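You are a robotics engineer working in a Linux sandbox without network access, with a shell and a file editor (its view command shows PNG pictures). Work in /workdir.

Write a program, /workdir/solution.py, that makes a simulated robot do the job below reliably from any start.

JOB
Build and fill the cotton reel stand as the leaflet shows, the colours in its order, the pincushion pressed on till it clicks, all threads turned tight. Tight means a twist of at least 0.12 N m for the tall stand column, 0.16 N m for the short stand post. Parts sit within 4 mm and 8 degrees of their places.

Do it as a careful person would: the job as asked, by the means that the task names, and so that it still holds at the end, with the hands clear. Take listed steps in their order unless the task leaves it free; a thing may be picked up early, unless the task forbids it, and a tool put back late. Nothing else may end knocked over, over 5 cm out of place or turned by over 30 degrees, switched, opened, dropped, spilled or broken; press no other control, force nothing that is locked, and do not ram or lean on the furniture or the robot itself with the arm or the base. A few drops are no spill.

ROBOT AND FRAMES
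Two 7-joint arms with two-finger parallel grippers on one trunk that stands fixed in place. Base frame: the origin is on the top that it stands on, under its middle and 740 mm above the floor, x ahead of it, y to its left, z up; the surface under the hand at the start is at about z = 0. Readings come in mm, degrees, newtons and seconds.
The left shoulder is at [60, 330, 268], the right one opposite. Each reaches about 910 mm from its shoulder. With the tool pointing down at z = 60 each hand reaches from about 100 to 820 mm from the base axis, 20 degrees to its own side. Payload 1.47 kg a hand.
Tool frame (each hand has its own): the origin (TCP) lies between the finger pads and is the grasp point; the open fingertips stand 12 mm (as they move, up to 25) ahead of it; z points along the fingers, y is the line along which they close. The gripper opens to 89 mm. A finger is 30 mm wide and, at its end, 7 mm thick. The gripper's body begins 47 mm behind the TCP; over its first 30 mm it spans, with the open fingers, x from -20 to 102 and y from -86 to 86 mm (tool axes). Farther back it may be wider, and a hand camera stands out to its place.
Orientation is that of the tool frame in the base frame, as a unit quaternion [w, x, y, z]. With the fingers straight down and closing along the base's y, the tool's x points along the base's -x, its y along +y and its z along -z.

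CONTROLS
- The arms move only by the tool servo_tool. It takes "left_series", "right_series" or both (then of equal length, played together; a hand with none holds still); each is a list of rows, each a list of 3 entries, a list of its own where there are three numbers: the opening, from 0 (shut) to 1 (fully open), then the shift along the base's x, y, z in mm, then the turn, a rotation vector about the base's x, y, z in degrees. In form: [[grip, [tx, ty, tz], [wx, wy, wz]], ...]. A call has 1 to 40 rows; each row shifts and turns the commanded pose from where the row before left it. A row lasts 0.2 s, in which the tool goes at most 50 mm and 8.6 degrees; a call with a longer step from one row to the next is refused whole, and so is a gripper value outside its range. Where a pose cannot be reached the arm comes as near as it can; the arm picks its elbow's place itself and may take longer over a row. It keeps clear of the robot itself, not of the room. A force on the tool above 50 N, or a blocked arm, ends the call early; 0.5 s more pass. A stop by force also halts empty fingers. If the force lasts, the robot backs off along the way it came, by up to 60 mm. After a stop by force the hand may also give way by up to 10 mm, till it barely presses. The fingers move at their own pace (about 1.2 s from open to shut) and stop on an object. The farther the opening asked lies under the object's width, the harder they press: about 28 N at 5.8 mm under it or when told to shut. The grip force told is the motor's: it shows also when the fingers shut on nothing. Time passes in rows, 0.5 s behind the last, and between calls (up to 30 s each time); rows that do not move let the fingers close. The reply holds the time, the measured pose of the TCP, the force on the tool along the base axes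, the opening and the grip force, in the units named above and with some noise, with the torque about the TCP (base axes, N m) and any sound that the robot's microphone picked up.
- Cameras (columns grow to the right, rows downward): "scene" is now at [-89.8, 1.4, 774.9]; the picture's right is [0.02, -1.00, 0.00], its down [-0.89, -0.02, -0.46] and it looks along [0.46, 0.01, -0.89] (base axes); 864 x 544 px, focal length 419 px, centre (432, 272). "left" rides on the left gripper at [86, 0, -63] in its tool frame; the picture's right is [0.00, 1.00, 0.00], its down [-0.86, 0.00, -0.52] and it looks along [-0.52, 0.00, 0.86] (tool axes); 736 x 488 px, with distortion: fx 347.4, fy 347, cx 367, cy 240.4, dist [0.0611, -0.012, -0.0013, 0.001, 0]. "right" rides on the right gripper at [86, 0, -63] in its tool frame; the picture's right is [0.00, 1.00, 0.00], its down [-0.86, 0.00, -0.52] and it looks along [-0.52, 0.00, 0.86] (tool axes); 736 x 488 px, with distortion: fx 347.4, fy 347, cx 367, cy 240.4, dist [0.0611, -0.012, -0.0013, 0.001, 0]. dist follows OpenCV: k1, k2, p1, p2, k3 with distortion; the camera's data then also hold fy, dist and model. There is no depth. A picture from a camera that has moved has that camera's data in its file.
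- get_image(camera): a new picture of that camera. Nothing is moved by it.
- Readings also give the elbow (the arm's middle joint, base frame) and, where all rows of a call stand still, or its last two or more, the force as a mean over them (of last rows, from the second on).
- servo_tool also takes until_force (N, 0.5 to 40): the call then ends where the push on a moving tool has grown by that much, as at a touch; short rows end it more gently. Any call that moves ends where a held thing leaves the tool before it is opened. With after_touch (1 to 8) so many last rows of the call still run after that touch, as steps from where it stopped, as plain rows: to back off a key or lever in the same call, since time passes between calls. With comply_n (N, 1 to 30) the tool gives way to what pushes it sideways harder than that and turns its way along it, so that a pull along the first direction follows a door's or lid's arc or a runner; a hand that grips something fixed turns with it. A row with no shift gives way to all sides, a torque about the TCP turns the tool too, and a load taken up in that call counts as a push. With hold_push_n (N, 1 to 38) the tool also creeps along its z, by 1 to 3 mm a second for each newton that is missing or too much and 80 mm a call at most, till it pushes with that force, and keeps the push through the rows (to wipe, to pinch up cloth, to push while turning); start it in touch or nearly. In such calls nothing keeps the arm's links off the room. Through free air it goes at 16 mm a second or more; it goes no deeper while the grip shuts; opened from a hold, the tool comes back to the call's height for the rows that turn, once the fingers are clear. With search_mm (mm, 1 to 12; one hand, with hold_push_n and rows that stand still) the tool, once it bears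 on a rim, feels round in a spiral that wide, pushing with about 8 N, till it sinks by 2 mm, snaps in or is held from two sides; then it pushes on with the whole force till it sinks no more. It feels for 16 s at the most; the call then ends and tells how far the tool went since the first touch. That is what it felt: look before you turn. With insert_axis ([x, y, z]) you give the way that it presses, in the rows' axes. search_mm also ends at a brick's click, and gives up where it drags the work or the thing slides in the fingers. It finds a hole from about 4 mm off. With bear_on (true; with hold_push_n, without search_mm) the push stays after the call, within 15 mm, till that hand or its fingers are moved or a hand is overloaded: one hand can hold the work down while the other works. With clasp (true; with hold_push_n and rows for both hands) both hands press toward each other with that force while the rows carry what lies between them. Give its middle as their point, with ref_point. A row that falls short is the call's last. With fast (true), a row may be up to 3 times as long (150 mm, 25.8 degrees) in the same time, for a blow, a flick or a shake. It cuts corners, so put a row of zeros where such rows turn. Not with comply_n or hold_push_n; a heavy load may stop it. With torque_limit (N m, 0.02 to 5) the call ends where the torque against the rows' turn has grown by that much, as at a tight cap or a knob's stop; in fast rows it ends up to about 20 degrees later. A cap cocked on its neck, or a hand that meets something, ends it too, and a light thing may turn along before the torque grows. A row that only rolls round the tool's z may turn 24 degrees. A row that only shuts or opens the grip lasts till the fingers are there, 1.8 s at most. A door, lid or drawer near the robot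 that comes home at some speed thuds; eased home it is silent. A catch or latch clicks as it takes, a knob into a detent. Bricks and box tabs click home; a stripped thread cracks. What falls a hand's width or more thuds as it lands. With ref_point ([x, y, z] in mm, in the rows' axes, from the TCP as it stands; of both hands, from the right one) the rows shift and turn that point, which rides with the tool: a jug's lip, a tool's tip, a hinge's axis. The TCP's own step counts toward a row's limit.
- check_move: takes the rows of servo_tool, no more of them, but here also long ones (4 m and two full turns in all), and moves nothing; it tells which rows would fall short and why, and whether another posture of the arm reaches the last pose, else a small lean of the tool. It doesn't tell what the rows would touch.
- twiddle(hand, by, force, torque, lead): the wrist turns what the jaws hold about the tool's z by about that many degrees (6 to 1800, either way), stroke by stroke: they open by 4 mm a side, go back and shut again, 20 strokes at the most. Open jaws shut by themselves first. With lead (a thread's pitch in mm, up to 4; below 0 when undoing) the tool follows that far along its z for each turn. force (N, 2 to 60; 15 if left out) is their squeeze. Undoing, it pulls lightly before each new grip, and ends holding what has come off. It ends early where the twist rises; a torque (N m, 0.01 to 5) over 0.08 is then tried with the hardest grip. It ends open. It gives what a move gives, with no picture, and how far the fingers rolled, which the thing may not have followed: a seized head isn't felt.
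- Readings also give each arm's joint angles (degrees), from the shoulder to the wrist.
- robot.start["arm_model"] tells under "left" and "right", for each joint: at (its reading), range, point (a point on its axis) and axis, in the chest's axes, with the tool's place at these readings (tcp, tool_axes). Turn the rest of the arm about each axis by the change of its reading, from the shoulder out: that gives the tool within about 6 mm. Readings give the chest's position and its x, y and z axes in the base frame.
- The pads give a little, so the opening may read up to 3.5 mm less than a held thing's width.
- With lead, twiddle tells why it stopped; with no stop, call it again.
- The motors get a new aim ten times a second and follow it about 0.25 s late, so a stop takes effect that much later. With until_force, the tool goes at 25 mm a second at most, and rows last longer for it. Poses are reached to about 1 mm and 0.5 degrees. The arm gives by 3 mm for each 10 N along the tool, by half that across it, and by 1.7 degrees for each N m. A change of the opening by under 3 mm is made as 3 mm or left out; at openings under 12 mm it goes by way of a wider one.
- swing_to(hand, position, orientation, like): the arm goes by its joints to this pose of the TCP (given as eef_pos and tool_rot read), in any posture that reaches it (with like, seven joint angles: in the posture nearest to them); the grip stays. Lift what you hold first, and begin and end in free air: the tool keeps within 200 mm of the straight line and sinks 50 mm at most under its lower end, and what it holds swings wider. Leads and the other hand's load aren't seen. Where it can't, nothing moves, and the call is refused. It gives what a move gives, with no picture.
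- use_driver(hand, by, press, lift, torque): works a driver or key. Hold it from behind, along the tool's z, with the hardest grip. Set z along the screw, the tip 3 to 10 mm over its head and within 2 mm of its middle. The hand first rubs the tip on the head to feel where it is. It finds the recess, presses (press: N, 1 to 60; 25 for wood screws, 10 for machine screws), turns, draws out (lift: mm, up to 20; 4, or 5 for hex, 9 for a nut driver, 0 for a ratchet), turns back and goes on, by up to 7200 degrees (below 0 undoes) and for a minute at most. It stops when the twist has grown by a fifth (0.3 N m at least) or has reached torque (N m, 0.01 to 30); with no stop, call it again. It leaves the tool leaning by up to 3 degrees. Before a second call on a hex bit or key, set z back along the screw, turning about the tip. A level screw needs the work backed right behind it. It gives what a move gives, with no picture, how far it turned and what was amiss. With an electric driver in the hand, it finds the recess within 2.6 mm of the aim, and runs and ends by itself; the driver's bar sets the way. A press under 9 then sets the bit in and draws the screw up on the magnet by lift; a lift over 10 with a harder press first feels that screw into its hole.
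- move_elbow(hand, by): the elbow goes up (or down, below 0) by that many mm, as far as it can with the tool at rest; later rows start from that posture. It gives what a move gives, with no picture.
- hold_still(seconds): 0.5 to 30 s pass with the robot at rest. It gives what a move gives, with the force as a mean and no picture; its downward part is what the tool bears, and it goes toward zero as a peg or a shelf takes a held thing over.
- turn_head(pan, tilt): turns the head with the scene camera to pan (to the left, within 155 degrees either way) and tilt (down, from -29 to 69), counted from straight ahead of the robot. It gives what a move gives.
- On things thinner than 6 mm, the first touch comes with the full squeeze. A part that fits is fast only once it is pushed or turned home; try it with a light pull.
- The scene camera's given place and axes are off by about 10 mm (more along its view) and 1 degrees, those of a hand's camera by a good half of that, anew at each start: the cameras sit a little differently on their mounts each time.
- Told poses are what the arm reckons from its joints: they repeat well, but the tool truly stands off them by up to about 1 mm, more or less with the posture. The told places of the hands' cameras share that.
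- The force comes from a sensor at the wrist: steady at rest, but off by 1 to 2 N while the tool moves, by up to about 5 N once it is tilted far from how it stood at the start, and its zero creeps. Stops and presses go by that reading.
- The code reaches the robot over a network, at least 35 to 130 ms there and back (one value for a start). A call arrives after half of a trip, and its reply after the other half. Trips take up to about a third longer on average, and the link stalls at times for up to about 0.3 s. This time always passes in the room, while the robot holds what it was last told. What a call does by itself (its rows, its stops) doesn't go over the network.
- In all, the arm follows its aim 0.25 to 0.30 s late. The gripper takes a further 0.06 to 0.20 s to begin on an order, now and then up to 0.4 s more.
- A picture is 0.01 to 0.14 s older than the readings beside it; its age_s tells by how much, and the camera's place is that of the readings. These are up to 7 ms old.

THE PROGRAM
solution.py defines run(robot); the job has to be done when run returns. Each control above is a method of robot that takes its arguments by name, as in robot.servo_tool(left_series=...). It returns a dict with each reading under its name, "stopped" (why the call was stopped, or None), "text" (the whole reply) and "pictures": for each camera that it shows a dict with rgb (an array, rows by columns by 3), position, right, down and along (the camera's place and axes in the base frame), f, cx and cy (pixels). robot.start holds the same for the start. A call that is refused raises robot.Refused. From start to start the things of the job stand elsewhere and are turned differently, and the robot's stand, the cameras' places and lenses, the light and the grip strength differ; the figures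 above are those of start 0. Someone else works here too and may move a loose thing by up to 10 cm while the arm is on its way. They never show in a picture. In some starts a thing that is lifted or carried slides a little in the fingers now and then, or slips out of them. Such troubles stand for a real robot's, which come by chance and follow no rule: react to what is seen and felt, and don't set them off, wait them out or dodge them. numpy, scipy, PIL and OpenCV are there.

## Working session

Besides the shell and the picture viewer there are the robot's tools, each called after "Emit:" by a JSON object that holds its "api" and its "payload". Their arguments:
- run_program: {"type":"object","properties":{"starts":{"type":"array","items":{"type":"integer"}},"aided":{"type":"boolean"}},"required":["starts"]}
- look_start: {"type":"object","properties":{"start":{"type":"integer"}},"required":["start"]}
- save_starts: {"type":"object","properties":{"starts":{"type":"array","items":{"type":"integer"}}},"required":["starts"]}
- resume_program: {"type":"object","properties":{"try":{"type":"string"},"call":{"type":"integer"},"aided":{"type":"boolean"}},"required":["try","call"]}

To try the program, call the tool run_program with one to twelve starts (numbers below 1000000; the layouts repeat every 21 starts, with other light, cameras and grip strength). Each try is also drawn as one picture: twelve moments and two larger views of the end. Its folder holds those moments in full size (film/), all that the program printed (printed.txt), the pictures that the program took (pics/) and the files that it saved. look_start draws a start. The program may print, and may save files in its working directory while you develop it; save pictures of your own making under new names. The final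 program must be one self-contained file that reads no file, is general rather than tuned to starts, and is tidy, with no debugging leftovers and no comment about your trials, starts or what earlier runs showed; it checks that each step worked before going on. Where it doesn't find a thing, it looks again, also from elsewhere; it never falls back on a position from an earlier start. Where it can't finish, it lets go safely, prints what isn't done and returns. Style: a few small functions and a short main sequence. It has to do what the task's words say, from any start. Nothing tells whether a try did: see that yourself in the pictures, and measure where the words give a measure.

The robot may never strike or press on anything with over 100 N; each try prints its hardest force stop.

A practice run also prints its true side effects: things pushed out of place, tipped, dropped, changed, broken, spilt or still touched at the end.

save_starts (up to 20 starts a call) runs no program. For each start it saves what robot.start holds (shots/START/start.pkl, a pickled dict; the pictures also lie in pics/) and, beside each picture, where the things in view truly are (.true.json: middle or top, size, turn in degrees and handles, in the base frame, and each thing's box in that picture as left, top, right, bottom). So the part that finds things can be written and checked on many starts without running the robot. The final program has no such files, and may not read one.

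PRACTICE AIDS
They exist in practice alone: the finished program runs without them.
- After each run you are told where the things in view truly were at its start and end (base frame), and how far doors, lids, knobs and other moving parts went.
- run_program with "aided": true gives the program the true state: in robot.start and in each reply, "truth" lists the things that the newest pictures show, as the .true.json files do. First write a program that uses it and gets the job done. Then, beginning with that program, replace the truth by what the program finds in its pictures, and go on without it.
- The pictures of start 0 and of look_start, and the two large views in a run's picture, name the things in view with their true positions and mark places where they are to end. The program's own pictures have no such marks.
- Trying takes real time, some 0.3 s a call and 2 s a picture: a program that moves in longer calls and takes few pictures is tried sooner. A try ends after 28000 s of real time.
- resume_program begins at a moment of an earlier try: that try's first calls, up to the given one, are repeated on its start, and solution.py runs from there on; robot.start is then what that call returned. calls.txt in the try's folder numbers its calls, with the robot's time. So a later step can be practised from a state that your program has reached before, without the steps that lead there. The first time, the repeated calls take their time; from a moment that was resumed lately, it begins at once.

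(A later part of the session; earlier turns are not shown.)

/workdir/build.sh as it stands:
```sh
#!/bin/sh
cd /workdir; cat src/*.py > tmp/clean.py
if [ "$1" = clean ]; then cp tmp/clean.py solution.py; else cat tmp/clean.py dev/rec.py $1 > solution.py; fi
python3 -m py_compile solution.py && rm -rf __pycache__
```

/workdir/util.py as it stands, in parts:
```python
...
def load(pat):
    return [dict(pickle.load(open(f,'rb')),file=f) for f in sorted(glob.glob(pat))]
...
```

```bash
cd /workdir && cat src/c_motion.py src/d_plan.py
```

```text
# ---------------------------------------------------------------- moving

TRAVEL_HEIGHT, FULL_OPENING, WRIST = 300, 88.7, 247


class Trouble(Exception):
    """Something did not go as planned."""


class Slip(Trouble):
    """A part has slipped out of the fingers."""


def tool(facing, pitch=0):
    """Fingers down, with the camera on the side given by facing; pitch leans the hand over to that side."""
    return turn(facing * Z) @ np.diag([1., -1, -1]) @ turn(-pitch * Y)


def upright(R):
    """The tool turned fingers down, if it leans far. The arm swings safely only between such poses."""
    return R if R[2, 2] < -0.82 else tool(bearing(R[:, 1]) + 90)


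class Arm:
    def __init__(self, robot, hand):
        self.robot, self.hand = robot, hand
        self.shoulder = np.add(robot.start["chest position"], robot.start["arm_model"][hand]["point"][0])
        self.side = np.sign(self.shoulder[1])
        self.opening, self.mount, self.sounds = FULL_OPENING, np.zeros(6), ""
        self.load = self.source = None    # the part that it holds; how that lay, and the pose in which it was taken
        self.read(robot.start)

    def read(self, reply):
        """Takes in the readings, and returns why the call was stopped, if it was."""
        p, R = np.array(reply[self.hand + "_eef_pos"]), rotation_of(reply[self.hand + "_tool_rot"])
        if self.load:
            self.load.move(p + R @ self.R.T @ (self.load.p - self.p), R @ self.R.T @ self.load.R)
        self.p, self.R, self.width = p, R, reply[self.hand + "_grip_width"]
        self.twist = reply[self.hand + "_torque"][2]
        self.sounds += str(reply.get("heard") or "")
        if self.load and self.width < self.load.width - 3.6:
            lost, self.load = self.load, None
            raise Slip(f"the {lost.name} slipped out of the fingers")
        return reply["stopped"]

    def row(self, shift=STILL, spin=STILL):
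        return [self.opening / FULL_OPENING, shift.tolist(), spin.tolist()]

    def play(self, rows, **options):
        return self.read(self.robot.servo_tool(**{self.hand + "_series": rows}, **options))

    def grip(self, opening):
        self.opening = opening
        self.play([self.row()])

    def release(self, width):
        self.load = None
        self.grip(width + 9)

    def line(self, p, R=None, step=45, **options):
        """Goes straight to this pose. With until_force, returns whether it touched something on the way."""
        spin = STILL if R is None else turn_between(self.R, R)
        count = int(max(np.linalg.norm(p - self.p) / step, np.linalg.norm(spin) / 8)) + 1
        row = self.row((p - self.p) / count, spin / count)
        for done in range(0, count, 40):
            stopped = self.play([row] * min(40, count - done), **options)
            if stopped and not options:
                raise Trouble(f"the {self.hand} arm was {stopped}")
            if stopped:
                return True
        return False

    def bring(self, place, spin=np.eye(3), **options):
        """Shifts the load to this place, and turns it."""
        return self.line(place + spin @ (self.p - self.load.p), spin @ self.R, **options)

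    def posture(self, p, R):
        """For this pose: the wrist's distance and bearing from the shoulder, and the roll of the hand."""
        wrist = p - WRIST * R[:, 2] - self.shoulder
        return np.linalg.norm(wrist), bearing(wrist), wrap(bearing(R[:, 1]) + 90 - bearing(wrist))

    def outward(self, azimuth, radius, z):
        return self.shoulder * [1, 1, 0] + radius * heading(azimuth) + z * Z

    def swing(self, p, R):
        _, azimuth, roll = self.posture(p, R)
        like = [20 - self.side * azimuth, -15, -20, 120, 0, 75, self.side * roll]    # the elbow a little outward
        quaternion = np.roll(Rotation.from_matrix(R).as_quat(), 1)
        stopped = self.read(self.robot.swing_to(hand=self.hand, position=p.tolist(), orientation=quaternion.tolist(),
                                                like=np.array(like).tolist()))
        if stopped:
            raise Trouble(f"the {self.hand} arm was {stopped}")

    def rise(self):
        if self.p[2] < TRAVEL_HEIGHT - 30:
            self.line(self.p + (TRAVEL_HEIGHT - self.p[2]) * Z, upright(self.R))

    def travel(self, p, R):
        """Goes high over everything to this pose; on a long way round, the arm is drawn in. False if it can't."""
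        self.rise()
        start, end = self.posture(self.p, self.R)[1], self.posture(p, R)[1]
        try:
            for azimuth in np.linspace(start, end, int(abs(end - start) / 80) + 2)[1:-1]:
                self.swing(self.outward(azimuth, 400, TRAVEL_HEIGHT), turn((azimuth - end) * Z) @ R)
            self.swing(p, R)
        except self.robot.Refused:
            return False
        return True

    def get_over(self, p, R):
        """Goes to where the tool can sink straight to this pose. False if it can't."""
        if not self.travel(p + (TRAVEL_HEIGHT - p[2]) * Z, upright(R)):
            return False
        rows = [self.row((p - self.p) / 8, turn_between(self.R, R) / 8)] * 8
        return "every row is in reach" in self.robot.check_move(**{self.hand + "_series": rows})["text"]

    def park(self):
        if self.side * self.posture(self.p, self.R)[1] < 100:
            azimuth = 115 * self.side
            if not self.travel(self.outward(azimuth, 450, 330), tool(azimuth)):
                self.line(self.outward(self.posture(self.p, self.R)[1], 330, TRAVEL_HEIGHT))
                self.travel(self.outward(azimuth, 450, 330), tool(azimuth))

    def look(self):
        self.read(self.robot.hold_still(seconds=0.5))
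        return View(self, self.robot.get_image(camera=self.hand)["pictures"][self.hand])


# ---------------------------------------------------------------- choosing how to hold a part


class Grip(NamedTuple):
    cost: float
    arm: Arm
    part: Thing    # either end of a lying reel or pin may be taken as its top
    facing: float
    pitch: float


def ways_to_grip(part, direct):
    """Each is the part, a pitch of the hand, its possible facings and a cost. With a direct grip it can be fitted.

    At a facing of 0 or 180 the fingers close across a lying part, at 90 on its ends."""
    if not part.lying:
        rate = 0.2 if part.shape in (LARGE_REEL, SMALL_REEL) else 0.6
        return [(part, pitch, range(0, 360, part.shape.period or 15), abs(pitch) * rate) for pitch in (0, 15, 30, -15)]
    ends = [part, part.reversed()] if part.shape in (PIN, LARGE_REEL, SMALL_REEL) else [part]
    ways = [(end, pitch, [180], 18 + pitch / 5) for end in ends for pitch in (-60, -45, -30)]
    facings = [0, 180, 90] if len(ends) > 1 else [0, 180]
    return ways if direct else ways + [(end, pitch, facings, 25) for end in ends for pitch in (0, -20, -40, -60)]


def breadth(part, R):
    """The part's width between the fingers of a tool that is turned like this."""
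    return part.shape.height if abs(part.R[:, 2] @ R[:, 1]) > 0.7 else part.width


def grip_pose(part, facing, pitch):
    """The tool's pose for this grip. At any pitch the fingertips stay as far from a standing part's underside.

    A lying part is taken with the lower corners of the fingertips, which then feel for what it lies on."""
    frame, lean = part.R @ turn(-90 * part.lying * Y), np.radians(pitch)
    R = frame @ tool(facing, pitch)
    if not part.lying:
        height = part.grasp - PAD + 13 * (np.cos(lean) - 1) + 16 * abs(np.sin(lean))
        return part.world(height * Z) - PAD * R[:, 2], R
    along, aside = (part.grasp - 13, 0) if facing != 90 else (part.shape.height / 2, -0.35 * np.cos(lean) ** 4)
    corner = part.p + frame @ [along, aside * part.width, 2.5 - 0.4 * part.width]
    return corner - R @ [-16, 0, fingertip(breadth(part, R))], R


def resting_poses(part, spot, yaw):
    """The part on the table at this spot: standing, then lying in various directions."""
    for R in [attitude(yaw)] + [attitude(way, part.shape.flat) for way in range(0, 360, 60)]:
        rest = part.at(spot - part.shape.height / 2 * R[:, 2], R)
        yield rest.at(rest.p - rest.bottom * Z)


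def placing_poses(part, goal, p, R):
    """The poses in which a tool that holds the part from p, R has it at the goal."""
    for yaw in range(0, 360, part.shape.period or 15):
        carried = goal.R @ turn(yaw * Z) @ part.R.T
        yield goal.p + carried @ (p - part.p), carried @ R


def righting(part, goal):
    """The least turn that stands the part as it is to stand at the goal."""
    yaw = wrap(bearing(goal.R[:, 0]) - bearing(part.R[:, 0]), part.shape.period) if part.shape.period else 0
    return turn(yaw * Z) @ turn(np.degrees(np.cross(part.R[:, 2], Z)))


def hulls(things):
    return np.vstack([thing.world(thing.shape.hull) for thing in things])


def clearance(p, R, opening, things):
    boxes = np.array(hand_boxes(opening)).reshape(-1, 1, 3, 2)
    points = (hulls(things) - p) @ R
    points[:, 1] = np.abs(points[:, 1])
    points = points[apart(points, STILL) < 135]
    return np.linalg.norm(np.maximum(boxes[..., 0] - points, points - boxes[..., 1]).clip(0), axis=2).min(initial=50)


def awkwardness(arm, p, R, part, slack, others, far):
    """0 for an easy pose at the part; infinite if it is out of reach or the hand would hit something.

    Beyond x = far, or just behind a part that has rolled farther, stands the leaflet, leaning back."""
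    for pose in (p + (TRAVEL_HEIGHT - p[2]) * Z, upright(R)), (p, R):
        reach, azimuth, roll = arm.posture(*pose)
        if not 175 < reach < 695 or abs(roll) > 160 or abs(azimuth) > 150:
            return np.inf
    opening, far = breadth(part, R) + slack, max(far, hulls([part])[:, 0].max())
    corners = p + hand_corners(opening).reshape(-1, 3) @ R.T
    room = min(clearance(p, R, opening, others), (far + 0.4 * corners[:, 2] - corners[:, 0]).min())
    wrist = p - WRIST * R[:, 2]
    if wrist[2] < 210:
        room = min(room, np.linalg.norm(hulls(others) - wrist, axis=1).min() - 110)
    if min(room, corners[:, 2].min() + 1, clearance(p, R, opening, [part])) < 0.9:
        return np.inf
    crowding = max(0, 240 - apart(np.array([p, wrist]), arm.shoulder * [1, -1, 1]).min())
    hidden = 1 - unhidden(part.world(part.shape.spots), p + R @ CAMERA, others).mean()
    folding, stretching = max(0, 240 - reach), max(0, reach - 610)
    return (max(0, 14 - room) / 3 + (folding / 11) ** 2 + stretching / 25 + (roll / 110) ** 2 + reach / 600
            + (crowding / 15) ** 2 + 4 * hidden)
```

```bash
cd /workdir && cat src/e_job.py
```

```text
# ---------------------------------------------------------------- the job


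class Step(NamedTuple):
    part: Thing
    support: Thing
    seat: np.ndarray    # where the part's underside ends, in the support's frame
    depth: float    # how far above that it first meets the support
    proud: float = 0    # how far above it the part rests till it is turned or pressed home
    twist: float = 0    # N m that make its thread tight


def leaflet(foot, pins):
    """The steps of the leaflet. The corners count anticlockwise from the far left one."""
    column = Thing("tall stand column", COLUMN, "walnut", 80, 25.5)
    plate = Thing("upper tier plate", PLATE, "walnut", 35, 26.7)
    post = Thing("short stand post", POST, "walnut", 52, 24.9)
    cushion = Thing("pincushion", CUSHION, "crimson", 28, 42)
    large = {2: "yellow", 1: "red", 0: "green", 3: "blue"}
    small = {0: "white", 2: "white", 1: "pink", 3: "pink"}
    return [
        Step(column, foot, FOOT_TOP * Z, 12, 4.6, 0.12),
        *[Step(pins[k], foot, HOLE_CIRCLE * CORNERS[k] + 6 * Z, 14) for k in range(4)],
        *[Step(Thing(f"large {paint} reel", LARGE_REEL, paint, 44, 31.6), pins[k], 14 * Z, 50)
          for k, paint in large.items()],
        Step(plate, column, 85 * Z, 37),
        Step(post, column, 111.5 * Z, 10.5, 4.8, 0.16),
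        *[Step(Thing(f"small {paint} reel {k // 2 + 1}", SMALL_REEL, paint, 34, 22.9), plate,
               PLATE_CIRCLE * CORNERS[k] + 8 * Z, 34) for k, paint in small.items()],
        Step(cushion, post, 52 * Z, 9, 1.2),
    ]


def around(place, within):
    return place[:2] - within, place[:2] + within


class Job:
    def __init__(self, robot):
        self.arms = [Arm(robot, "left"), Arm(robot, "right")]
        self.arm = self.arms[0]    # the one at work
        self.fixtures = [Thing("head pole", HEAD_POLE, "iron"),
                         *[Thing("arm base " + arm.hand, ARM_BASE, "white", p=arm.shoulder * [1, 1, 0])
                           for arm in self.arms]]
        pins = [Thing(f"brass pin {k + 1}", PIN, "brass", 63, 6.7, slot) for k, slot in enumerate(SLOTS)]
        self.foot, self.block = Thing("foot", FOOT, "iron"), Thing("pin block", BLOCK, "beech", riders=pins)
        self.steps = leaflet(self.foot, pins[:])
        self.found, self.far, self.tried = [], 475, Counter()

    def others(self, *things):
        """All things whose places are known, but for these and their riders."""
        bases = self.fixtures + self.found + [arm.load for arm in self.arms if arm.load]
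        return [thing for base in bases if base not in things for thing in (base, *base.riders) if thing not in things]

    def accept(self, thing, pose):
        thing.move(pose.p, pose.R)
        if thing not in self.others():
            self.found.append(thing)

    def forget(self, thing):
        for group in (self.found, self.block.riders, self.foot.riders):
            if thing in group:
                group.remove(thing)

    def use(self, arm):
        self.arm = arm
        for other in self.arms:
            if other is not arm:
                other.park()
        return arm

    # ------------------------------------------------------------ finding

    def look_round(self, turned=0, radius=410):
        views = []
        for arm, azimuths in zip(self.arms, ((-60, -12, 35), (35, -12, -60))):
            self.use(arm)
            for azimuth in (np.array(azimuths) + turned) * arm.side:
                if arm.travel(arm.outward(azimuth, radius, 330), tool(azimuth, -15)):
                    views.append(arm.look())
        return views

    def look_closely(self, arm, place):
        """Views of the place from all round."""
        self.use(arm)
        place = np.minimum(place, [self.far - 100, np.inf, 0])
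        azimuth = bearing(place - arm.shoulder)
        p = arm.outward(azimuth, np.clip(apart(place, arm.shoulder), 240, 530), 60 if self.foot.riders else 0)
        if arm.travel(p * [1, 1, 0] + TRAVEL_HEIGHT * Z, tool(azimuth - 110)):
            for roll, z, pitch in ((-110, 280, 0), (-55, 180, 0), (0, 260, -20), (0, 180, 0), (55, 180, 0),
                                   (110, 180, 0), (110, 280, 0)):
                arm.line(p + z * Z, tool(azimuth + roll, pitch))
                yield arm.look()

    def table(self):
        return (-40, self.foot.p[1] - 500), (570, self.foot.p[1] + 500)

    def survey(self):
        """Finds the foot, calibrates both cameras on it and finds the parts."""
        views = self.look_round()
        self.accept(self.foot, detect(self.foot, views, self.fixtures, ((60, -450), (480, 450))).thing)
        for arm in self.arms[::-1]:
            views += self.look_closely(arm, self.foot.p)
            foot = calibrate(arm, [view for view in views if view.arm is arm], self.foot)
            if foot is None:
                raise Trouble("the rings of the foot are not to be seen")
            self.foot.move(foot.p, attitude(wrap(bearing(foot.R[:, 0]), 90)))
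        parts = [step.part for step in self.steps if step.part.shape is not PIN]
        for thing in sorted([self.block, *parts], key=lambda t: -t.shape.span * t.shape.height):
            match = detect(thing, views, self.others(thing), self.table())
            if match.good:
                self.accept(thing, match.thing)
                self.far = max(self.far, thing.p[0] + thing.shape.radius + 20)

    def search(self, thing):
        """Looks for the thing all over the table; from close by as well, unless it plainly stands somewhere."""
        self.forget(thing)
        others, close = self.others(thing), []
        for turned, radius, enough in ((0, 410, 0.2), (20, 300, 0.2), (-15, 500, 0)):
            match = find(thing, self.look_round(turned, radius) + close, others, self.table())
            if match.edge > 0.15 and (match.thing.tilt > 1 or not match.sure):
                place = match.thing.middle
                close = list(self.look_closely(min(self.arms, key=lambda arm: apart(arm.shoulder, place)), place))
                match = find(thing, close, others, around(place, 50)) if close else match
            if match.good and match.worth > enough:
                return self.accept(thing, match.thing)
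        raise Trouble(f"the {thing.name} is not to be found")

    def measure(self, thing, view):
        """Measures the thing again. If it has been moved, finds it anew before raising Trouble."""
        others, before = self.others(thing), thing.p
        match = fit_resting(thing, [view], others, 1 if thing in self.block.riders else 5)
        seen = match.likely or (match := detect(thing, [view], others, around(before, 130))).sure
        if seen:
            self.accept(thing, match.thing)
        else:
            self.search(thing)
        if not seen or apart(thing.p, before) > 8:
            raise Trouble(f"the {thing.name} was not where it had been")

    # ------------------------------------------------------------ carrying

    def goal(self, step):
        lead = 2.5 if step.part.shape is PLATE else 0    # tightening the post takes the plate back by as much
        return step.part.at(step.support.world(step.seat), turn(lead * Z) @ self.foot.R)

    def placings(self, arm, part, goal, p, R):
        """The cost and pose of each way in which the arm, holding the part from p, R, can set it at the goal."""
        others = self.others(part)
        poses = [(awkwardness(arm, *pose, goal, 9, others, self.far), *pose)
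                 for pose in placing_poses(part, goal, p, R)]
        return sorted((pose for pose in poses if pose[0] < np.inf), key=lambda pose: pose[0])

    def grips(self, part, goal=None):
        """The grips with which an arm can take the part, and set it at the goal if one is given; the easiest first."""
        grips, others = [], self.others(part)
        for arm, (end, pitch, facings, cost) in product(self.arms, ways_to_grip(part, direct=bool(goal))):
            cost += self.tried[part.name, arm, pitch] ** 2
            if goal:
                placings = self.placings(arm, end, goal, *grip_pose(end, facings[0], pitch))
                cost += placings[0][0] if placings else np.inf
            picks = [(awkwardness(arm, *grip_pose(end, facing, pitch), end, 14, others, self.far), facing)
                     for facing in facings if cost < np.inf]
            grips += [Grip(cost + pick, arm, end, facing, pitch) for pick, facing in sorted(picks)[:5]]
        return sorted((grip for grip in grips if grip.cost < 100), key=lambda grip: grip.cost)

    def hover(self, part, grip):
        """Brings the hand down to just over the part, measuring it on the way. Returns the pose in which to grip."""
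        for height in (95, 35 if part.lying else max(35, part.shape.height - part.grasp + 32)):
            p, R = grip_pose(part, grip.facing, grip.pitch)
            grip.arm.opening = breadth(part, R) + 14
            grip.arm.line(p + height * (Z - 0.5 * part.lying * R[:, 2] * [1, 1, 0]), R)
            view = grip.arm.look()
            if part in self.block.riders:
                self.measure(self.block, view)
            self.measure(part, view)
        self.tried[part.name, grip.arm, grip.pitch] += 1
        return grip_pose(part, grip.facing, grip.pitch)

    def pick_up(self, part, grips):
        """Takes the part with the first of these grips that is in reach, and returns the arm; None if none is."""
        grip = next((g for g in grips if self.use(g.arm).get_over(*grip_pose(g.part, g.facing, g.pitch))), None)
        if grip is None:
            return None
        self.accept(part, grip.part)
        arm, (p, R) = grip.arm, self.hover(part, grip)
        if arm.line(p + 8 * Z, R, step=5, until_force=5) or not part.lying and arm.line(p, step=4, until_force=5):
            raise Trouble(f"the fingers met something beside the {part.name}")
        if part.lying:
            arm.line(p - 5.5 * Z, step=1.5, until_force=3)
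        arm.grip(0)
        if abs(arm.width - breadth(part, R)) > 3:
            arm.release(max(arm.width, breadth(part, R)))
            raise Trouble(f"the fingers missed the {part.name}")
        part.move(part.p + (arm.p - part.middle) @ arm.R[:, 1] * arm.R[:, 1], part.R)
        self.forget(part)
        arm.load, arm.source = part, (part.at(part.p), arm.p + 4 * Z, arm.R)
        arm.line(arm.p + 30 * Z, step=10)
        return arm

    def rests(self, arm, goal):
        """How the load can be left on the table, with the tool's pose: first handy for the goal, last as it lay."""
        part, rests = arm.load, []
        spots = grid_over(((150, -240), (self.far - 60, 400)))[::12, ::12].reshape(-1, 3)
        room = np.min([other.distance(spots) for other in self.others(part)], 0)
        for spot in spots[np.argsort(0.1 * apart(spots, (goal.p + arm.p) / 2) - room.clip(0, 80))[:10]]:
            for rest in resting_poses(part, spot, bearing(goal.R[:, 0])):
                for cost, p, R in self.placings(arm, part, rest.at(rest.p + 4 * Z), arm.p, arm.R)[:1]:
                    rests.append((cost + min([grip.cost for grip in self.grips(rest, goal)] + [100]), rest, p, R))
        return [rest[1:] for rest in sorted(rests, key=lambda rest: rest[0])] + [arm.source]

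    def put_down(self, arm, goal):
        part = arm.load
        for rest, p, R in self.rests(self.use(arm), goal):
            if arm.get_over(p, R):
                arm.line(p + 60 * Z, R)
                arm.line(p + 4 * Z, step=5, until_force=4) or arm.line(p - 12 * Z, step=2, until_force=3)
                arm.release(breadth(part, R))
                self.accept(part, rest)
                return arm.line(arm.p + 30 * Z, step=15)
        raise Trouble(f"there is no room to put down the {part.name}")

    def unload(self):
        for arm, step in product(self.arms, self.steps):
            if step.part is arm.load:
                self.put_down(arm, self.goal(step))

    def lay_out(self, part):
        """Puts the part in a handier place; if no hand can get at it, one of the loose parts beside it."""
        loose = [step.part for step in self.steps if step.part in self.found and step.part is not part]
        for thing in [part, *sorted(loose, key=lambda thing: thing.distance(part.middle))]:
            if thing.distance(part.middle) < 70 and self.pick_up(thing, self.grips(thing)):
                return self.unload()
        raise Trouble(f"no hand can get at the {part.name}")

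    def fetch(self, part, goal):
        """Takes the part so that it can be set at the goal. Where no grip does that, lays things out better first."""
        self.unload()
        holder = self.block if part in self.block.riders else part
        if holder not in self.found:
            self.search(holder)
        for _ in range(4):
            if arm := self.pick_up(part, self.grips(part, goal)):
                return arm
            self.lay_out(part)
        raise Trouble(f"no grip takes the {part.name} to its place")

    # ------------------------------------------------------------ fitting

    def watch(self, arm):
        """Measures how the part is held and where the stand is, and returns the view."""
        view = arm.look()
        self.accept(arm.load, fit_held(arm.load, view, self.others(arm.load)).thing)
        self.measure(self.foot, view)
        return view

    def aim(self, arm, step):
        """Carries the part over its place, and measures what it is to go on."""
        part, support = step.part, step.support
        for _, p, R in self.placings(self.use(arm), part, self.goal(step), arm.p, arm.R):
            if arm.get_over(p, R):
                break
        else:
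            self.put_down(arm, self.goal(step))
            raise Trouble(f"the {part.name} has to be gripped anew")
        arm.line(p + (step.depth + max(42, 2.8 * part.shape.radius)) * Z, R)
        view = self.watch(arm)
        if support is not self.foot:
            match = self.fit_seated(support, [view])
            if match.edge > 0.27:
                self.accept(support, match.thing)

    def fit_seated(self, part, views):
        if part.shape is PIN:
            return fit(part, views, self.others(part), [], [4 * X, 4 * Y])
        return fit_resting(part, views, self.others(part), 4)

    def insert(self, arm, step):
        """Lowers the part on to its seat. Where it lands beside the mouth, feels round for that."""
        part, force = step.part, 3 if step.part.shape is PIN else 7
        mouth, rest = (step.support.world(step.seat + z * Z) for z in (step.depth, step.proud))
        arm.bring(mouth + 14 * Z, righting(part, self.goal(step)))
        arm.bring(mouth + 4 * Z, step=4)
        arm.bring(rest - 5 * Z, step=2, until_force=force)
        if part.p[2] > rest[2] + 2:
            arm.play([arm.row()] * 2, hold_push_n=force + 1, search_mm=4, insert_axis=[0, 0, -1])
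        if part.p[2] > min((mouth[2] + rest[2]) / 2, rest[2] + 7):
            raise Trouble(f"the {part.name} does not go in")
        self.measure(self.foot, arm.look())

    def place(self, step):
        """Sets the part on its seat, and lets go of it."""
        arm = next((arm for arm in self.arms if arm.load is step.part), None) or self.fetch(step.part, self.goal(step))
        arm.sounds = ""
        try:
            self.aim(arm, step)
            self.insert(arm, step)
        except Slip:
            if not self.seen_in_place(arm, step, step.proud):
                raise
        arm.release(step.part.width)
        step.part.move(step.support.world(step.seat + step.proud * Z), step.part.R)
        self.foot.riders.append(step.part)

    def recentre(self, arm, part):
        """Sets the open fingers straight round the part that rests on its seat."""
        arm.opening = part.width + 9
        arm.line(part.p + part.grasp * Z, tool(bearing(arm.R[:, 1]) + 90), step=5)

    def screw(self, arm, step):
        part = step.part
        self.recentre(arm, part)
        for _ in range(4):
            if arm.read(arm.robot.twiddle(hand=arm.hand, by=1800, force=20, torque=0.28, lead=1.25)):
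                break
        slack, twists = arm.twist, []
        arm.grip(0)
        while len(twists) < 15 and (len(twists) < 4 or max(twists) < step.twist + 0.05):
            arm.play([arm.row(spin=-2 * Z), arm.row(), arm.row()])
            twists.append(arm.twist - slack)
        arm.release(part.width)
        if max(twists) < step.twist + 0.05:
            raise Trouble(f"the {part.name} does not get tight")

    def press(self, arm, step):
        self.recentre(arm, step.part)
        arm.grip(0)
        for force in (26, 32, 38):
            arm.line(arm.p - 20 * Z, step=2, until_force=force)
            if "snap" in arm.sounds or "click" in arm.sounds:
                return arm.release(step.part.width)
        arm.release(step.part.width)
        raise Trouble(f"the {step.part.name} does not click")

    def glimpses(self, arm, place):
        """Draws the hand back, and gives views of the place: from there, then from other sides."""
        arm.line(arm.p + 30 * Z, step=15)
        arm.line(arm.p + 55 * Z)
        yield arm.look()
        facing = bearing(arm.R[:, 1]) + 90
        for turned in (90, -90, 180):
            if arm.travel(place * [1, 1, 0] + TRAVEL_HEIGHT * Z, tool(facing + turned)):
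                yield arm.look()

    def seen_in_place(self, arm, step, proud=0):
        """Whether the part is seen on its seat: plainly from one side, or else from several."""
        views = []
        for view in self.glimpses(arm, self.goal(step).p):
            views.append(view)
            foot = fit_resting(self.foot, [view], self.others(self.foot), 5)
            if foot.likely:
                self.accept(self.foot, foot.thing)
            goal = self.goal(step)
            match = self.fit_seated(goal.at(goal.p + proud * Z), views)
            if match.good and (match.edge > 0.45 or len(views) > 1):
                step.part.move(match.thing.p, match.thing.R)
                return True
        return False

    def do(self, step):
        if step.part not in self.foot.riders:
            self.place(step)
        if step.twist:
            self.screw(self.arm, step)
        elif step.proud:
            self.press(self.arm, step)
        self.forget(step.part)
        if not self.seen_in_place(self.arm, step):
            raise Trouble(f"the {step.part.name} is not in its place")
        self.foot.riders.append(step.part)

    def leave(self):
        """Puts down what is still held, and takes both hands clear."""
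        self.unload()
        for arm in self.arms:
            arm.park()


def persist(robot, action, *arguments, tries=8):
    """Tries the action till it works, and returns whether it did."""
    for _ in range(tries):
        try:
            action(*arguments)
            return True
        except (Trouble, robot.Refused) as trouble:
            print(trouble)
    return False


def run(robot):
    job = Job(robot)
    left = job.steps[:]
    if persist(robot, job.survey):
        while left and persist(robot, job.do, left[0]):
            left.pop(0)
    persist(robot, job.leave)
    print("not done: " + ", ".join(step.part.name for step in left) if left else "the stand is built")
```

```bash
cd /workdir && ./build.sh clean && wc solution.py && grep -n -i -E "truth|open\(|pickle|debug|import os|np\.save|imwrite" solution.py; md5sum solution.py; cp solution.py tmp/final_candidate_1.py
```

```text
 1219  7355 58288 solution.py
6281cffa2aee9ab7c908580515d530ae  solution.py
```

Emit:
{"api": "run_program", "payload": {"starts": [83,92,93,94,95,96], "aided": false}}

```text
start 83: the program ran to its end; ended at 1052 s after 593 calls; force stops 0; side effects: none; picture: runs/054_start83/film.png
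truly, at the start (base frame, mm): iron stand foot middle [278.0, -20.0, 16.0], turned -90.0 degrees; brass reel pin middle [454.0, 231.0, 37.0], turned 70.0 degrees; brass reel pin middle [443.0, 199.0, 37.0], turned 70.0 degrees; brass reel pin middle [431.0, 167.0, 37.0], turned 70.0 degrees; brass reel pin middle [420.0, 135.0, 37.0], turned 70.0 degrees; large cotton reel middle [311.0, 155.0, 21.0], turned 38.0 degrees; large cotton reel middle [109.0, 46.0, 21.0], turned 67.0 degrees; large cotton reel middle [171.0, 111.0, 21.0], turned 71.0 degrees; large cotton reel middle [229.0, -148.0, 21.0], turned -32.0 degrees; upper tier plate middle [437.0, 2.0, 21.0], turned -83.0 degrees; small cotton reel middle [396.0, -270.0, 14.0], turned -21.0 degrees; small cotton reel middle [99.0, -98.0, 14.0], turned -130.0 degrees; small cotton reel middle [168.0, -231.0, 14.0], turned -48.0 degrees; small cotton reel middle [472.0, -370.0, 14.0], turned 122.0 degrees; tall stand column middle [464.0, -153.0, 61.0], turned -67.0 degrees; short stand post middle [322.0, -143.0, 31.0], turned -115.0 degrees
truly, at the end (base frame, mm): iron stand foot middle [278.0, -20.0, 16.0], turned -90.0 degrees; brass reel pin middle [324.0, -65.0, 38.0], turned 59.0 degrees; brass reel pin middle [233.0, -65.0, 38.0], turned -91.0 degrees; large cotton reel middle [323.0, -65.0, 41.0], turned -6.0 degrees; large cotton reel middle [324.0, 25.0, 41.0], turned 83.0 degrees; large cotton reel middle [233.0, 26.0, 41.0], turned 57.0 degrees; large cotton reel middle [233.0, -64.0, 41.0], turned -62.0 degrees; upper tier plate middle [279.0, -20.0, 126.0], turned -88.0 degrees; small cotton reel middle [302.0, 5.0, 127.0], turned -146.0 degrees; small cotton reel middle [255.0, 3.0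, 127.0], turned 43.0 degrees; small cotton reel middle [256.0, -43.0, 127.0], turned 137.0 degrees; tall stand column middle [278.0, -20.0, 81.0], turned -66.0 degrees; short stand post middle [278.0, -20.0, 162.0], turned -124.0 degrees; pincushion middle [278.0, -20.0, 202.0], turned -36.0 degrees
the stand is built

start 92: the program ran to its end; ended at 1096 s after 608 calls; force stops 0; side effects: none; picture: runs/054_start92/film.png
truly, at the start (base frame, mm): iron stand foot middle [306.0, -26.0, 16.0], turned -107.0 degrees; brass reel pin middle [407.0, 257.0, 37.0], turned 99.0 degrees; brass reel pin middle [413.0, 224.0, 37.0], turned 99.0 degrees; brass reel pin middle [418.0, 190.0, 37.0], turned 99.0 degrees; brass reel pin middle [423.0, 156.0, 37.0], turned 99.0 degrees; large cotton reel middle [253.0, 206.0, 21.0], turned 34.0 degrees; large cotton reel middle [311.0, 276.0, 21.0], turned -125.0 degrees; large cotton reel middle [67.0, 181.0, 21.0], turned 14.0 degrees; upper tier plate middle [437.0, -218.0, 21.0], turned 61.0 degrees; small cotton reel middle [314.0, 143.0, 14.0], turned 50.0 degrees; small cotton reel middle [277.0, -206.0, 14.0], turned 9.0 degrees; small cotton reel middle [182.0, -187.0, 14.0], turned -83.0 degrees; small cotton reel middle [116.0, -101.0, 14.0], turned 58.0 degrees; tall stand column middle [461.0, 41.0, 61.0], turned 6.0 degrees; short stand post middle [510.0, -63.0, 31.0], turned -70.0 degrees; pincushion middle [273.0, -269.0, 18.0], turned 126.0 degrees
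truly, at the end (base frame, mm): iron stand foot middle [307.0, -26.0, 16.0], turned -107.0 degrees; brass reel pin middle [363.0, 4.0, 38.0], turned 42.0 degrees; brass reel pin middle [250.0, -56.0, 38.0], turned 179.0 degrees; brass reel pin middle [337.0, -82.0, 38.0], turned 89.0 degrees; large cotton reel middle [336.0, -82.0, 41.0], turned 47.0 degrees; large cotton reel middle [364.0, 4.0, 41.0], turned 129.0 degrees; large cotton reel middle [277.0, 31.0, 41.0], turned -14.0 degrees; large cotton reel middle [250.0, -57.0, 41.0], turned 13.0 degrees; upper tier plate middle [307.0, -25.0, 126.0], turned 75.0 degrees; small cotton reel middle [323.0, -54.0, 127.0], turned 30.0 degrees; small cotton reel middle [335.0, -8.0, 127.0], turned -7.0 degrees; small cotton reel middle [290.0, 3.0, 127.0], turned 6.0 degrees; small cotton reel middle [279.0, -42.0, 127.0], turned -5.0 degrees; tall stand column middle [307.0, -26.0, 81.0], turned -26.0 degrees; short stand post middle [307.0, -26.0, 162.0], turned 177.0 degrees; pincushion middle [307.0, -26.0, 202.0], turned 154.0 degrees
the large yellow reel does not go in
the stand is built

start 93: the program ran to its end; ended at 1071 s after 597 calls; force stops 0; side effects: none; picture: runs/054_start93/film.png
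truly, at the start (base frame, mm): iron stand foot middle [153.0, -15.0, 16.0], turned 95.0 degrees; brass reel pin middle [381.0, 199.0, 37.0], turned 95.0 degrees; brass reel pin middle [384.0, 165.0, 37.0], turned 95.0 degrees; brass reel pin middle [386.0, 131.0, 37.0], turned 95.0 degrees; brass reel pin middle [389.0, 97.0, 37.0], turned 95.0 degrees; large cotton reel middle [270.0, 147.0, 21.0], turned 173.0 degrees; large cotton reel middle [401.0, -65.0, 21.0], turned 11.0 degrees; large cotton reel middle [344.0, -73.0, 21.0], turned 91.0 degrees; upper tier plate middle [403.0, -174.0, 21.0], turned 170.0 degrees; small cotton reel middle [328.0, 97.0, 14.0], turned -79.0 degrees; small cotton reel middle [315.0, -198.0, 14.0], turned 157.0 degrees; small cotton reel middle [500.0, -39.0, 14.0], turned -115.0 degrees; tall stand column middle [482.0, 193.0, 61.0], turned 49.0 degrees; short stand post middle [361.0, 32.0, 31.0], turned 123.0 degrees; pincushion middle [206.0, -253.0, 18.0], turned 168.0 degrees; pin block middle [385.0, 148.0, 11.0], turned -85.0 degrees
truly, at the end (base frame, mm): iron stand foot middle [153.0, -15.0, 16.0], turned 95.0 degrees; brass reel pin middle [104.0, 26.0, 38.0], turned -164.0 degrees; brass reel pin middle [112.0, -65.0, 38.0], turned 80.0 degrees; brass reel pin middle [203.0, -56.0, 38.0], turned 66.0 degrees; large cotton reel middle [203.0, -55.0, 41.0], turned 151.0 degrees; large cotton reel middle [105.0, 26.0, 41.0], turned 46.0 degrees; large cotton reel middle [112.0, -64.0, 41.0], turned 126.0 degrees; upper tier plate middle [153.0, -15.0, 126.0], turned -82.0 degrees; small cotton reel middle [179.0, -35.0, 127.0], turned -74.0 degrees; small cotton reel middle [126.0, 5.0, 127.0], turned -92.0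 degrees; small cotton reel middle [133.0, -42.0, 127.0], turned -66.0 degrees; tall stand column middle [153.0, -15.0, 81.0], turned 36.0 degrees; short stand post middle [153.0, -15.0, 162.0], turned 123.0 degrees
the stand is built

start 94: the program ran to its end; ended at 1099 s after 604 calls; force stops 0; side effects: none; picture: runs/054_start94/film.png
truly, at the start (base frame, mm): iron stand foot middle [316.0, 53.0, 16.0], turned -73.0 degrees; brass reel pin middle [369.0, 302.0, 37.0], turned 75.0 degrees; brass reel pin middle [360.0, 270.0, 37.0], turned 75.0 degrees; brass reel pin middle [351.0, 237.0, 37.0], turned 75.0 degrees; brass reel pin middle [343.0, 204.0, 37.0], turned 75.0 degrees; large cotton reel middle [287.0, 362.0, 21.0], turned -68.0 degrees; large cotton reel middle [176.0, 280.0, 21.0], turned 137.0 degrees; large cotton reel middle [475.0, 123.0, 21.0], turned -132.0 degrees; upper tier plate middle [465.0, 270.0, 21.0], turned 85.0 degrees; small cotton reel middle [134.0, -36.0, 14.0], turned -174.0 degrees; small cotton reel middle [388.0, -258.0, 14.0], turned -160.0 degrees; tall stand column middle [233.0, 212.0, 61.0], turned 125.0 degrees; short stand post middle [493.0, -24.0, 31.0], turned 72.0 degrees; pincushion middle [170.0, -95.0, 18.0], turned -88.0 degrees; pin block middle [356.0, 253.0, 11.0], turned -105.0 degrees; reel stand leaflet middle [640.0, 87.0, 133.0], turned -87.0 degrees
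truly, at the end (base frame, mm): iron stand foot middle [316.0, 53.0, 16.0], turned -73.0 degrees; brass reel pin middle [373.0, 23.0, 38.0], turned 16.0 degrees; brass reel pin middle [286.0, -3.0, 38.0], turned -73.0 degrees; brass reel pin middle [347.0, 110.0, 38.0], turned 79.0 degrees; large cotton reel middle [373.0, 22.0, 41.0], turned -81.0 degrees; large cotton reel middle [346.0, 110.0, 41.0], turned 152.0 degrees; large cotton reel middle [260.0, 84.0, 41.0], turned 82.0 degrees; large cotton reel middle [287.0, -3.0, 41.0], turned -37.0 degrees; upper tier plate middle [316.0, 54.0, 126.0], turned 109.0 degrees; small cotton reel middle [345.0, 38.0, 127.0], turned -113.0 degrees; small cotton reel middle [331.0, 84.0, 127.0], turned -5.0 degrees; small cotton reel middle [287.0, 69.0, 127.0], turned -38.0 degrees; small cotton reel middle [302.0, 24.0, 127.0], turned -172.0 degrees; tall stand column middle [316.0, 53.0, 81.0], turned 112.0 degrees; short stand post middle [316.0, 53.0, 162.0], turned 159.0 degrees; pincushion middle [316.0, 53.0, 202.0], turned -87.0 degrees
the large yellow reel was not where it had been
the stand is built

start 95: the program ran to its end; ended at 1100 s after 605 calls; force stops 0; side effects: none; picture: runs/054_start95/film.png
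truly, at the start (base frame, mm): iron stand foot middle [292.0, -7.0, 16.0], turned -90.0 degrees; brass reel pin middle [385.0, 212.0, 37.0], turned 61.0 degrees; brass reel pin middle [368.0, 182.0, 37.0], turned 61.0 degrees; brass reel pin middle [352.0, 152.0, 37.0], turned 61.0 degrees; brass reel pin middle [335.0, 123.0, 37.0], turned 61.0 degrees; large cotton reel middle [482.0, 116.0, 21.0], turned -157.0 degrees; large cotton reel middle [510.0, 252.0, 21.0], turned 25.0 degrees; upper tier plate middle [457.0, -33.0, 21.0], turned -79.0 degrees; small cotton reel middle [70.0, -83.0, 14.0], turned 82.0 degrees; small cotton reel middle [414.0, -171.0, 14.0], turned -85.0 degrees; small cotton reel middle [188.0, -244.0, 14.0], turned -174.0 degrees; tall stand column middle [261.0, -275.0, 61.0], turned 23.0 degrees; short stand post middle [355.0, -163.0, 31.0], turned 139.0 degrees; pincushion middle [375.0, -243.0, 18.0], turned -99.0 degrees; pin block middle [360.0, 167.0, 11.0], turned -119.0 degrees; reel stand leaflet middle [640.0, -31.0, 133.0], turned -89.0 degrees
truly, at the end (base frame, mm): iron stand foot middle [293.0, -7.0, 16.0], turned -90.0 degrees; brass reel pin middle [338.0, -52.0, 38.0], turned 2.0 degrees; brass reel pin middle [248.0, -53.0, 38.0], turned 75.0 degrees; brass reel pin middle [247.0, 38.0, 38.0], turned 91.0 degrees; large cotton reel middle [339.0, -52.0, 41.0], turned -172.0 degrees; large cotton reel middle [338.0, 38.0, 41.0], turned 107.0 degrees; large cotton reel middle [248.0, 37.0, 41.0], turned 100.0 degrees; large cotton reel middle [248.0, -53.0, 41.0], turned -170.0 degrees; upper tier plate middle [293.0, -7.0, 126.0], turned -87.0 degrees; small cotton reel middle [271.0, -32.0, 127.0], turned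 -144.0 degrees; small cotton reel middle [318.0, -29.0, 127.0], turned 127.0 degrees; small cotton reel middle [315.0, 18.0, 127.0], turned 58.0 degrees; tall stand column middle [293.0, -7.0, 81.0], turned 68.0 degrees; short stand post middle [293.0, -7.0, 162.0], turned 134.0 degrees; pincushion middle [293.0, -7.0, 202.0], turned -53.0 degrees
the stand is built

start 96: the program ran to its end; ended at 1077 s after 614 calls; force stops 0; side effects: none; picture: runs/054_start96/film.png
truly, at the start (base frame, mm): iron stand foot middle [253.0, -92.0, 16.0], turned 174.0 degrees; brass reel pin middle [406.0, 244.0, 37.0], turned 98.0 degrees; brass reel pin middle [410.0, 210.0, 37.0], turned 98.0 degrees; brass reel pin middle [415.0, 176.0, 37.0], turned 98.0 degrees; brass reel pin middle [419.0, 143.0, 37.0], turned 98.0 degrees; large cotton reel middle [493.0, 252.0, 21.0], turned 31.0 degrees; large cotton reel middle [252.0, 154.0, 21.0], turned 94.0 degrees; large cotton reel middle [158.0, 63.0, 21.0], turned 120.0 degrees; upper tier plate middle [436.0, -48.0, 21.0], turned -4.0 degrees; small cotton reel middle [399.0, -207.0, 14.0], turned 97.0 degrees; small cotton reel middle [320.0, 147.0, 14.0], turned 173.0 degrees; small cotton reel middle [365.0, -293.0, 14.0], turned -19.0 degrees; tall stand column middle [438.0, -143.0, 61.0], turned -54.0 degrees; short stand post middle [299.0, -239.0, 31.0], turned 12.0 degrees; pincushion middle [264.0, -302.0, 18.0], turned 164.0 degrees; pin block middle [413.0, 193.0, 11.0], turned -82.0 degrees
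truly, at the end (base frame, mm): iron stand foot middle [252.0, -92.0, 16.0], turned 174.0 degrees; brass reel pin middle [302.0, -51.0, 38.0], turned 55.0 degrees; brass reel pin middle [202.0, -132.0, 38.0], turned 69.0 degrees; brass reel pin middle [292.0, -141.0, 38.0], turned 100.0 degrees; large cotton reel middle [292.0, -140.0, 41.0], turned 83.0 degrees; large cotton reel middle [302.0, -51.0, 41.0], turned 70.0 degrees; large cotton reel middle [212.0, -43.0, 41.0], turned 55.0 degrees; large cotton reel middle [203.0, -132.0, 41.0], turned 114.0 degrees; upper tier plate middle [253.0, -92.0, 126.0], turned 86.0 degrees; small cotton reel middle [231.0, -67.0, 127.0], turned 126.0 degrees; small cotton reel middle [228.0, -113.0, 127.0], turned 32.0 degrees; small cotton reel middle [274.0, -116.0, 127.0], turned 167.0 degrees; small cotton reel middle [277.0, -69.0, 127.0], turned 36.0 degrees; tall stand column middle [252.0, -92.0, 81.0], turned -30.0 degrees; short stand post middle [252.0, -92.0, 162.0], turned 14.0 degrees; pincushion middle [252.0, -92.0, 202.0], turned -157.0 degrees
the large blue reel was not where it had been
the stand is built
```

View /workdir/runs/054_start83/film.png

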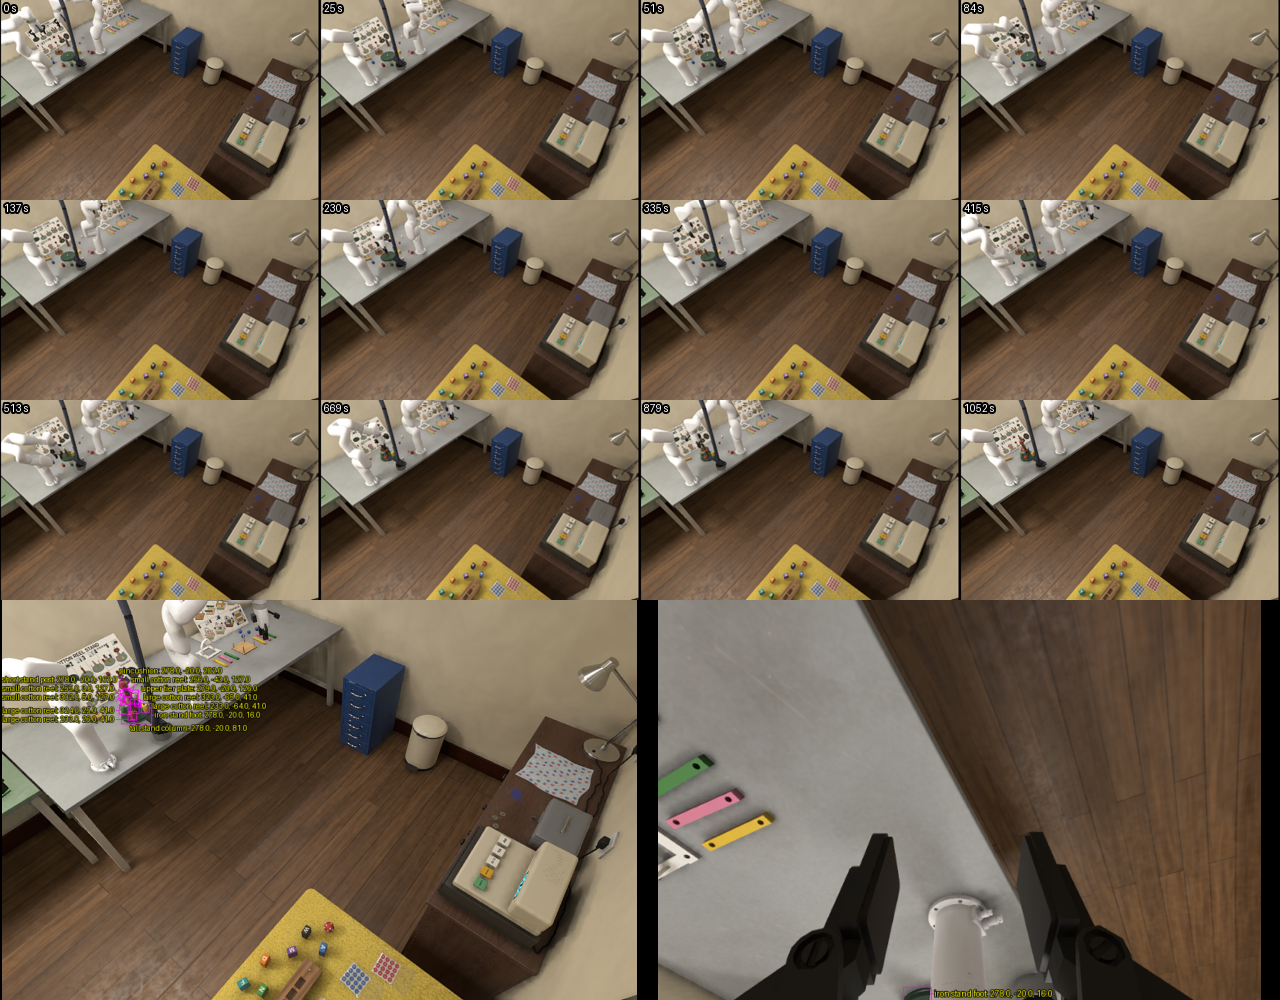

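```bash
cd /workdir && ls runs/054_start83 runs/054_start83/film && ls runs/054_start83/pics | tail -8 && ls start0 start0/pics && cat runs/054_start92/printed.txt && head -5 runs/054_start92/calls.txt
```

```text
runs/054_start83:
calls.txt
film
film.png
pics
printed.txt
solution.py

runs/054_start83/film:
00_0s.png
01_25s.png
02_51s.png
03_84s.png
04_137s.png
05_230s.png
06_335s.png
07_415s.png
08_513s.png
09_669s.png
10_879s.png
11_1052s.png
610_right.json
610_right.png
620_right.json
620_right.png
626_right.json
626_right.png
635_right.json
635_right.png
start0:
pics

start0/pics:
000_left.json
000_left.png
000_right.json
000_right.png
000_scene.json
000_scene.png
the large yellow reel does not go in
the stand is built
1 3.7 s swing_to
2 6.7 s swing_to
3 10.4 s swing_to
4 11.5 s hold_still
5 11.7 s get_image
```

```bash
cd /workdir && cat runs/054_start83/pics/635_right.json; echo; cat > dev/endpics.py <<'E'
import sys, glob, json, cv2, numpy as np
rows=[]
for d in sys.argv[2:]:
    ps=sorted(glob.glob(d+'/pics/*.png'), key=lambda s:int(s.split('/')[-1].split('_')[0]))
    tiles=[]
    for p in (ps[-3],ps[-1]):
        im=cv2.imread(p); j=json.load(open(p[:-4]+'.json'))
        r,dn=np.array(j['right']),np.array(j['down'])
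        for v,c,n in (([1,0,0],(0,0,255),'far'),([0,1,0],(0,255,0),'left')):
            e=np.array([r@v,dn@v]); e=e/np.linalg.norm(e)*50
            cv2.arrowedLine(im,(80,90),(int(80+e[0]),int(90+e[1])),c,2); cv2.putText(im,n,(int(70+1.3*e[0]),int(95+1.3*e[1])),0,0.7,c,2)
        cv2.putText(im,d.split('_')[-1],(560,30),0,1,(0,255,255),2)
        tiles.append(cv2.resize(im,None,fx=0.6,fy=0.6,interpolation=cv2.INTER_AREA))
    rows.append(np.hstack(tiles))
if len(rows)%2: rows.append(rows[0]*0)
cv2.imwrite(sys.argv[1],np.vstack([np.hstack(rows[i:i+2]) for i in range(0,len(rows),2)]))
E
python3 dev/endpics.py tmp/end054.png runs/054_start*
```

```text
{"position": [323.0, 54.6, 358.4], "right": [0.8633, -0.5047, 0.0044], "down": [-0.4331, -0.7364, 0.5198], "along": [-0.2591, -0.4506, -0.8543], "f": 347.4, "cx": 367.0, "cy": 240.4, "fy": 347.0, "dist": [0.0611, -0.012, -0.0013, 0.001, 0], "model": "radial", "age_s": 0.034}
```

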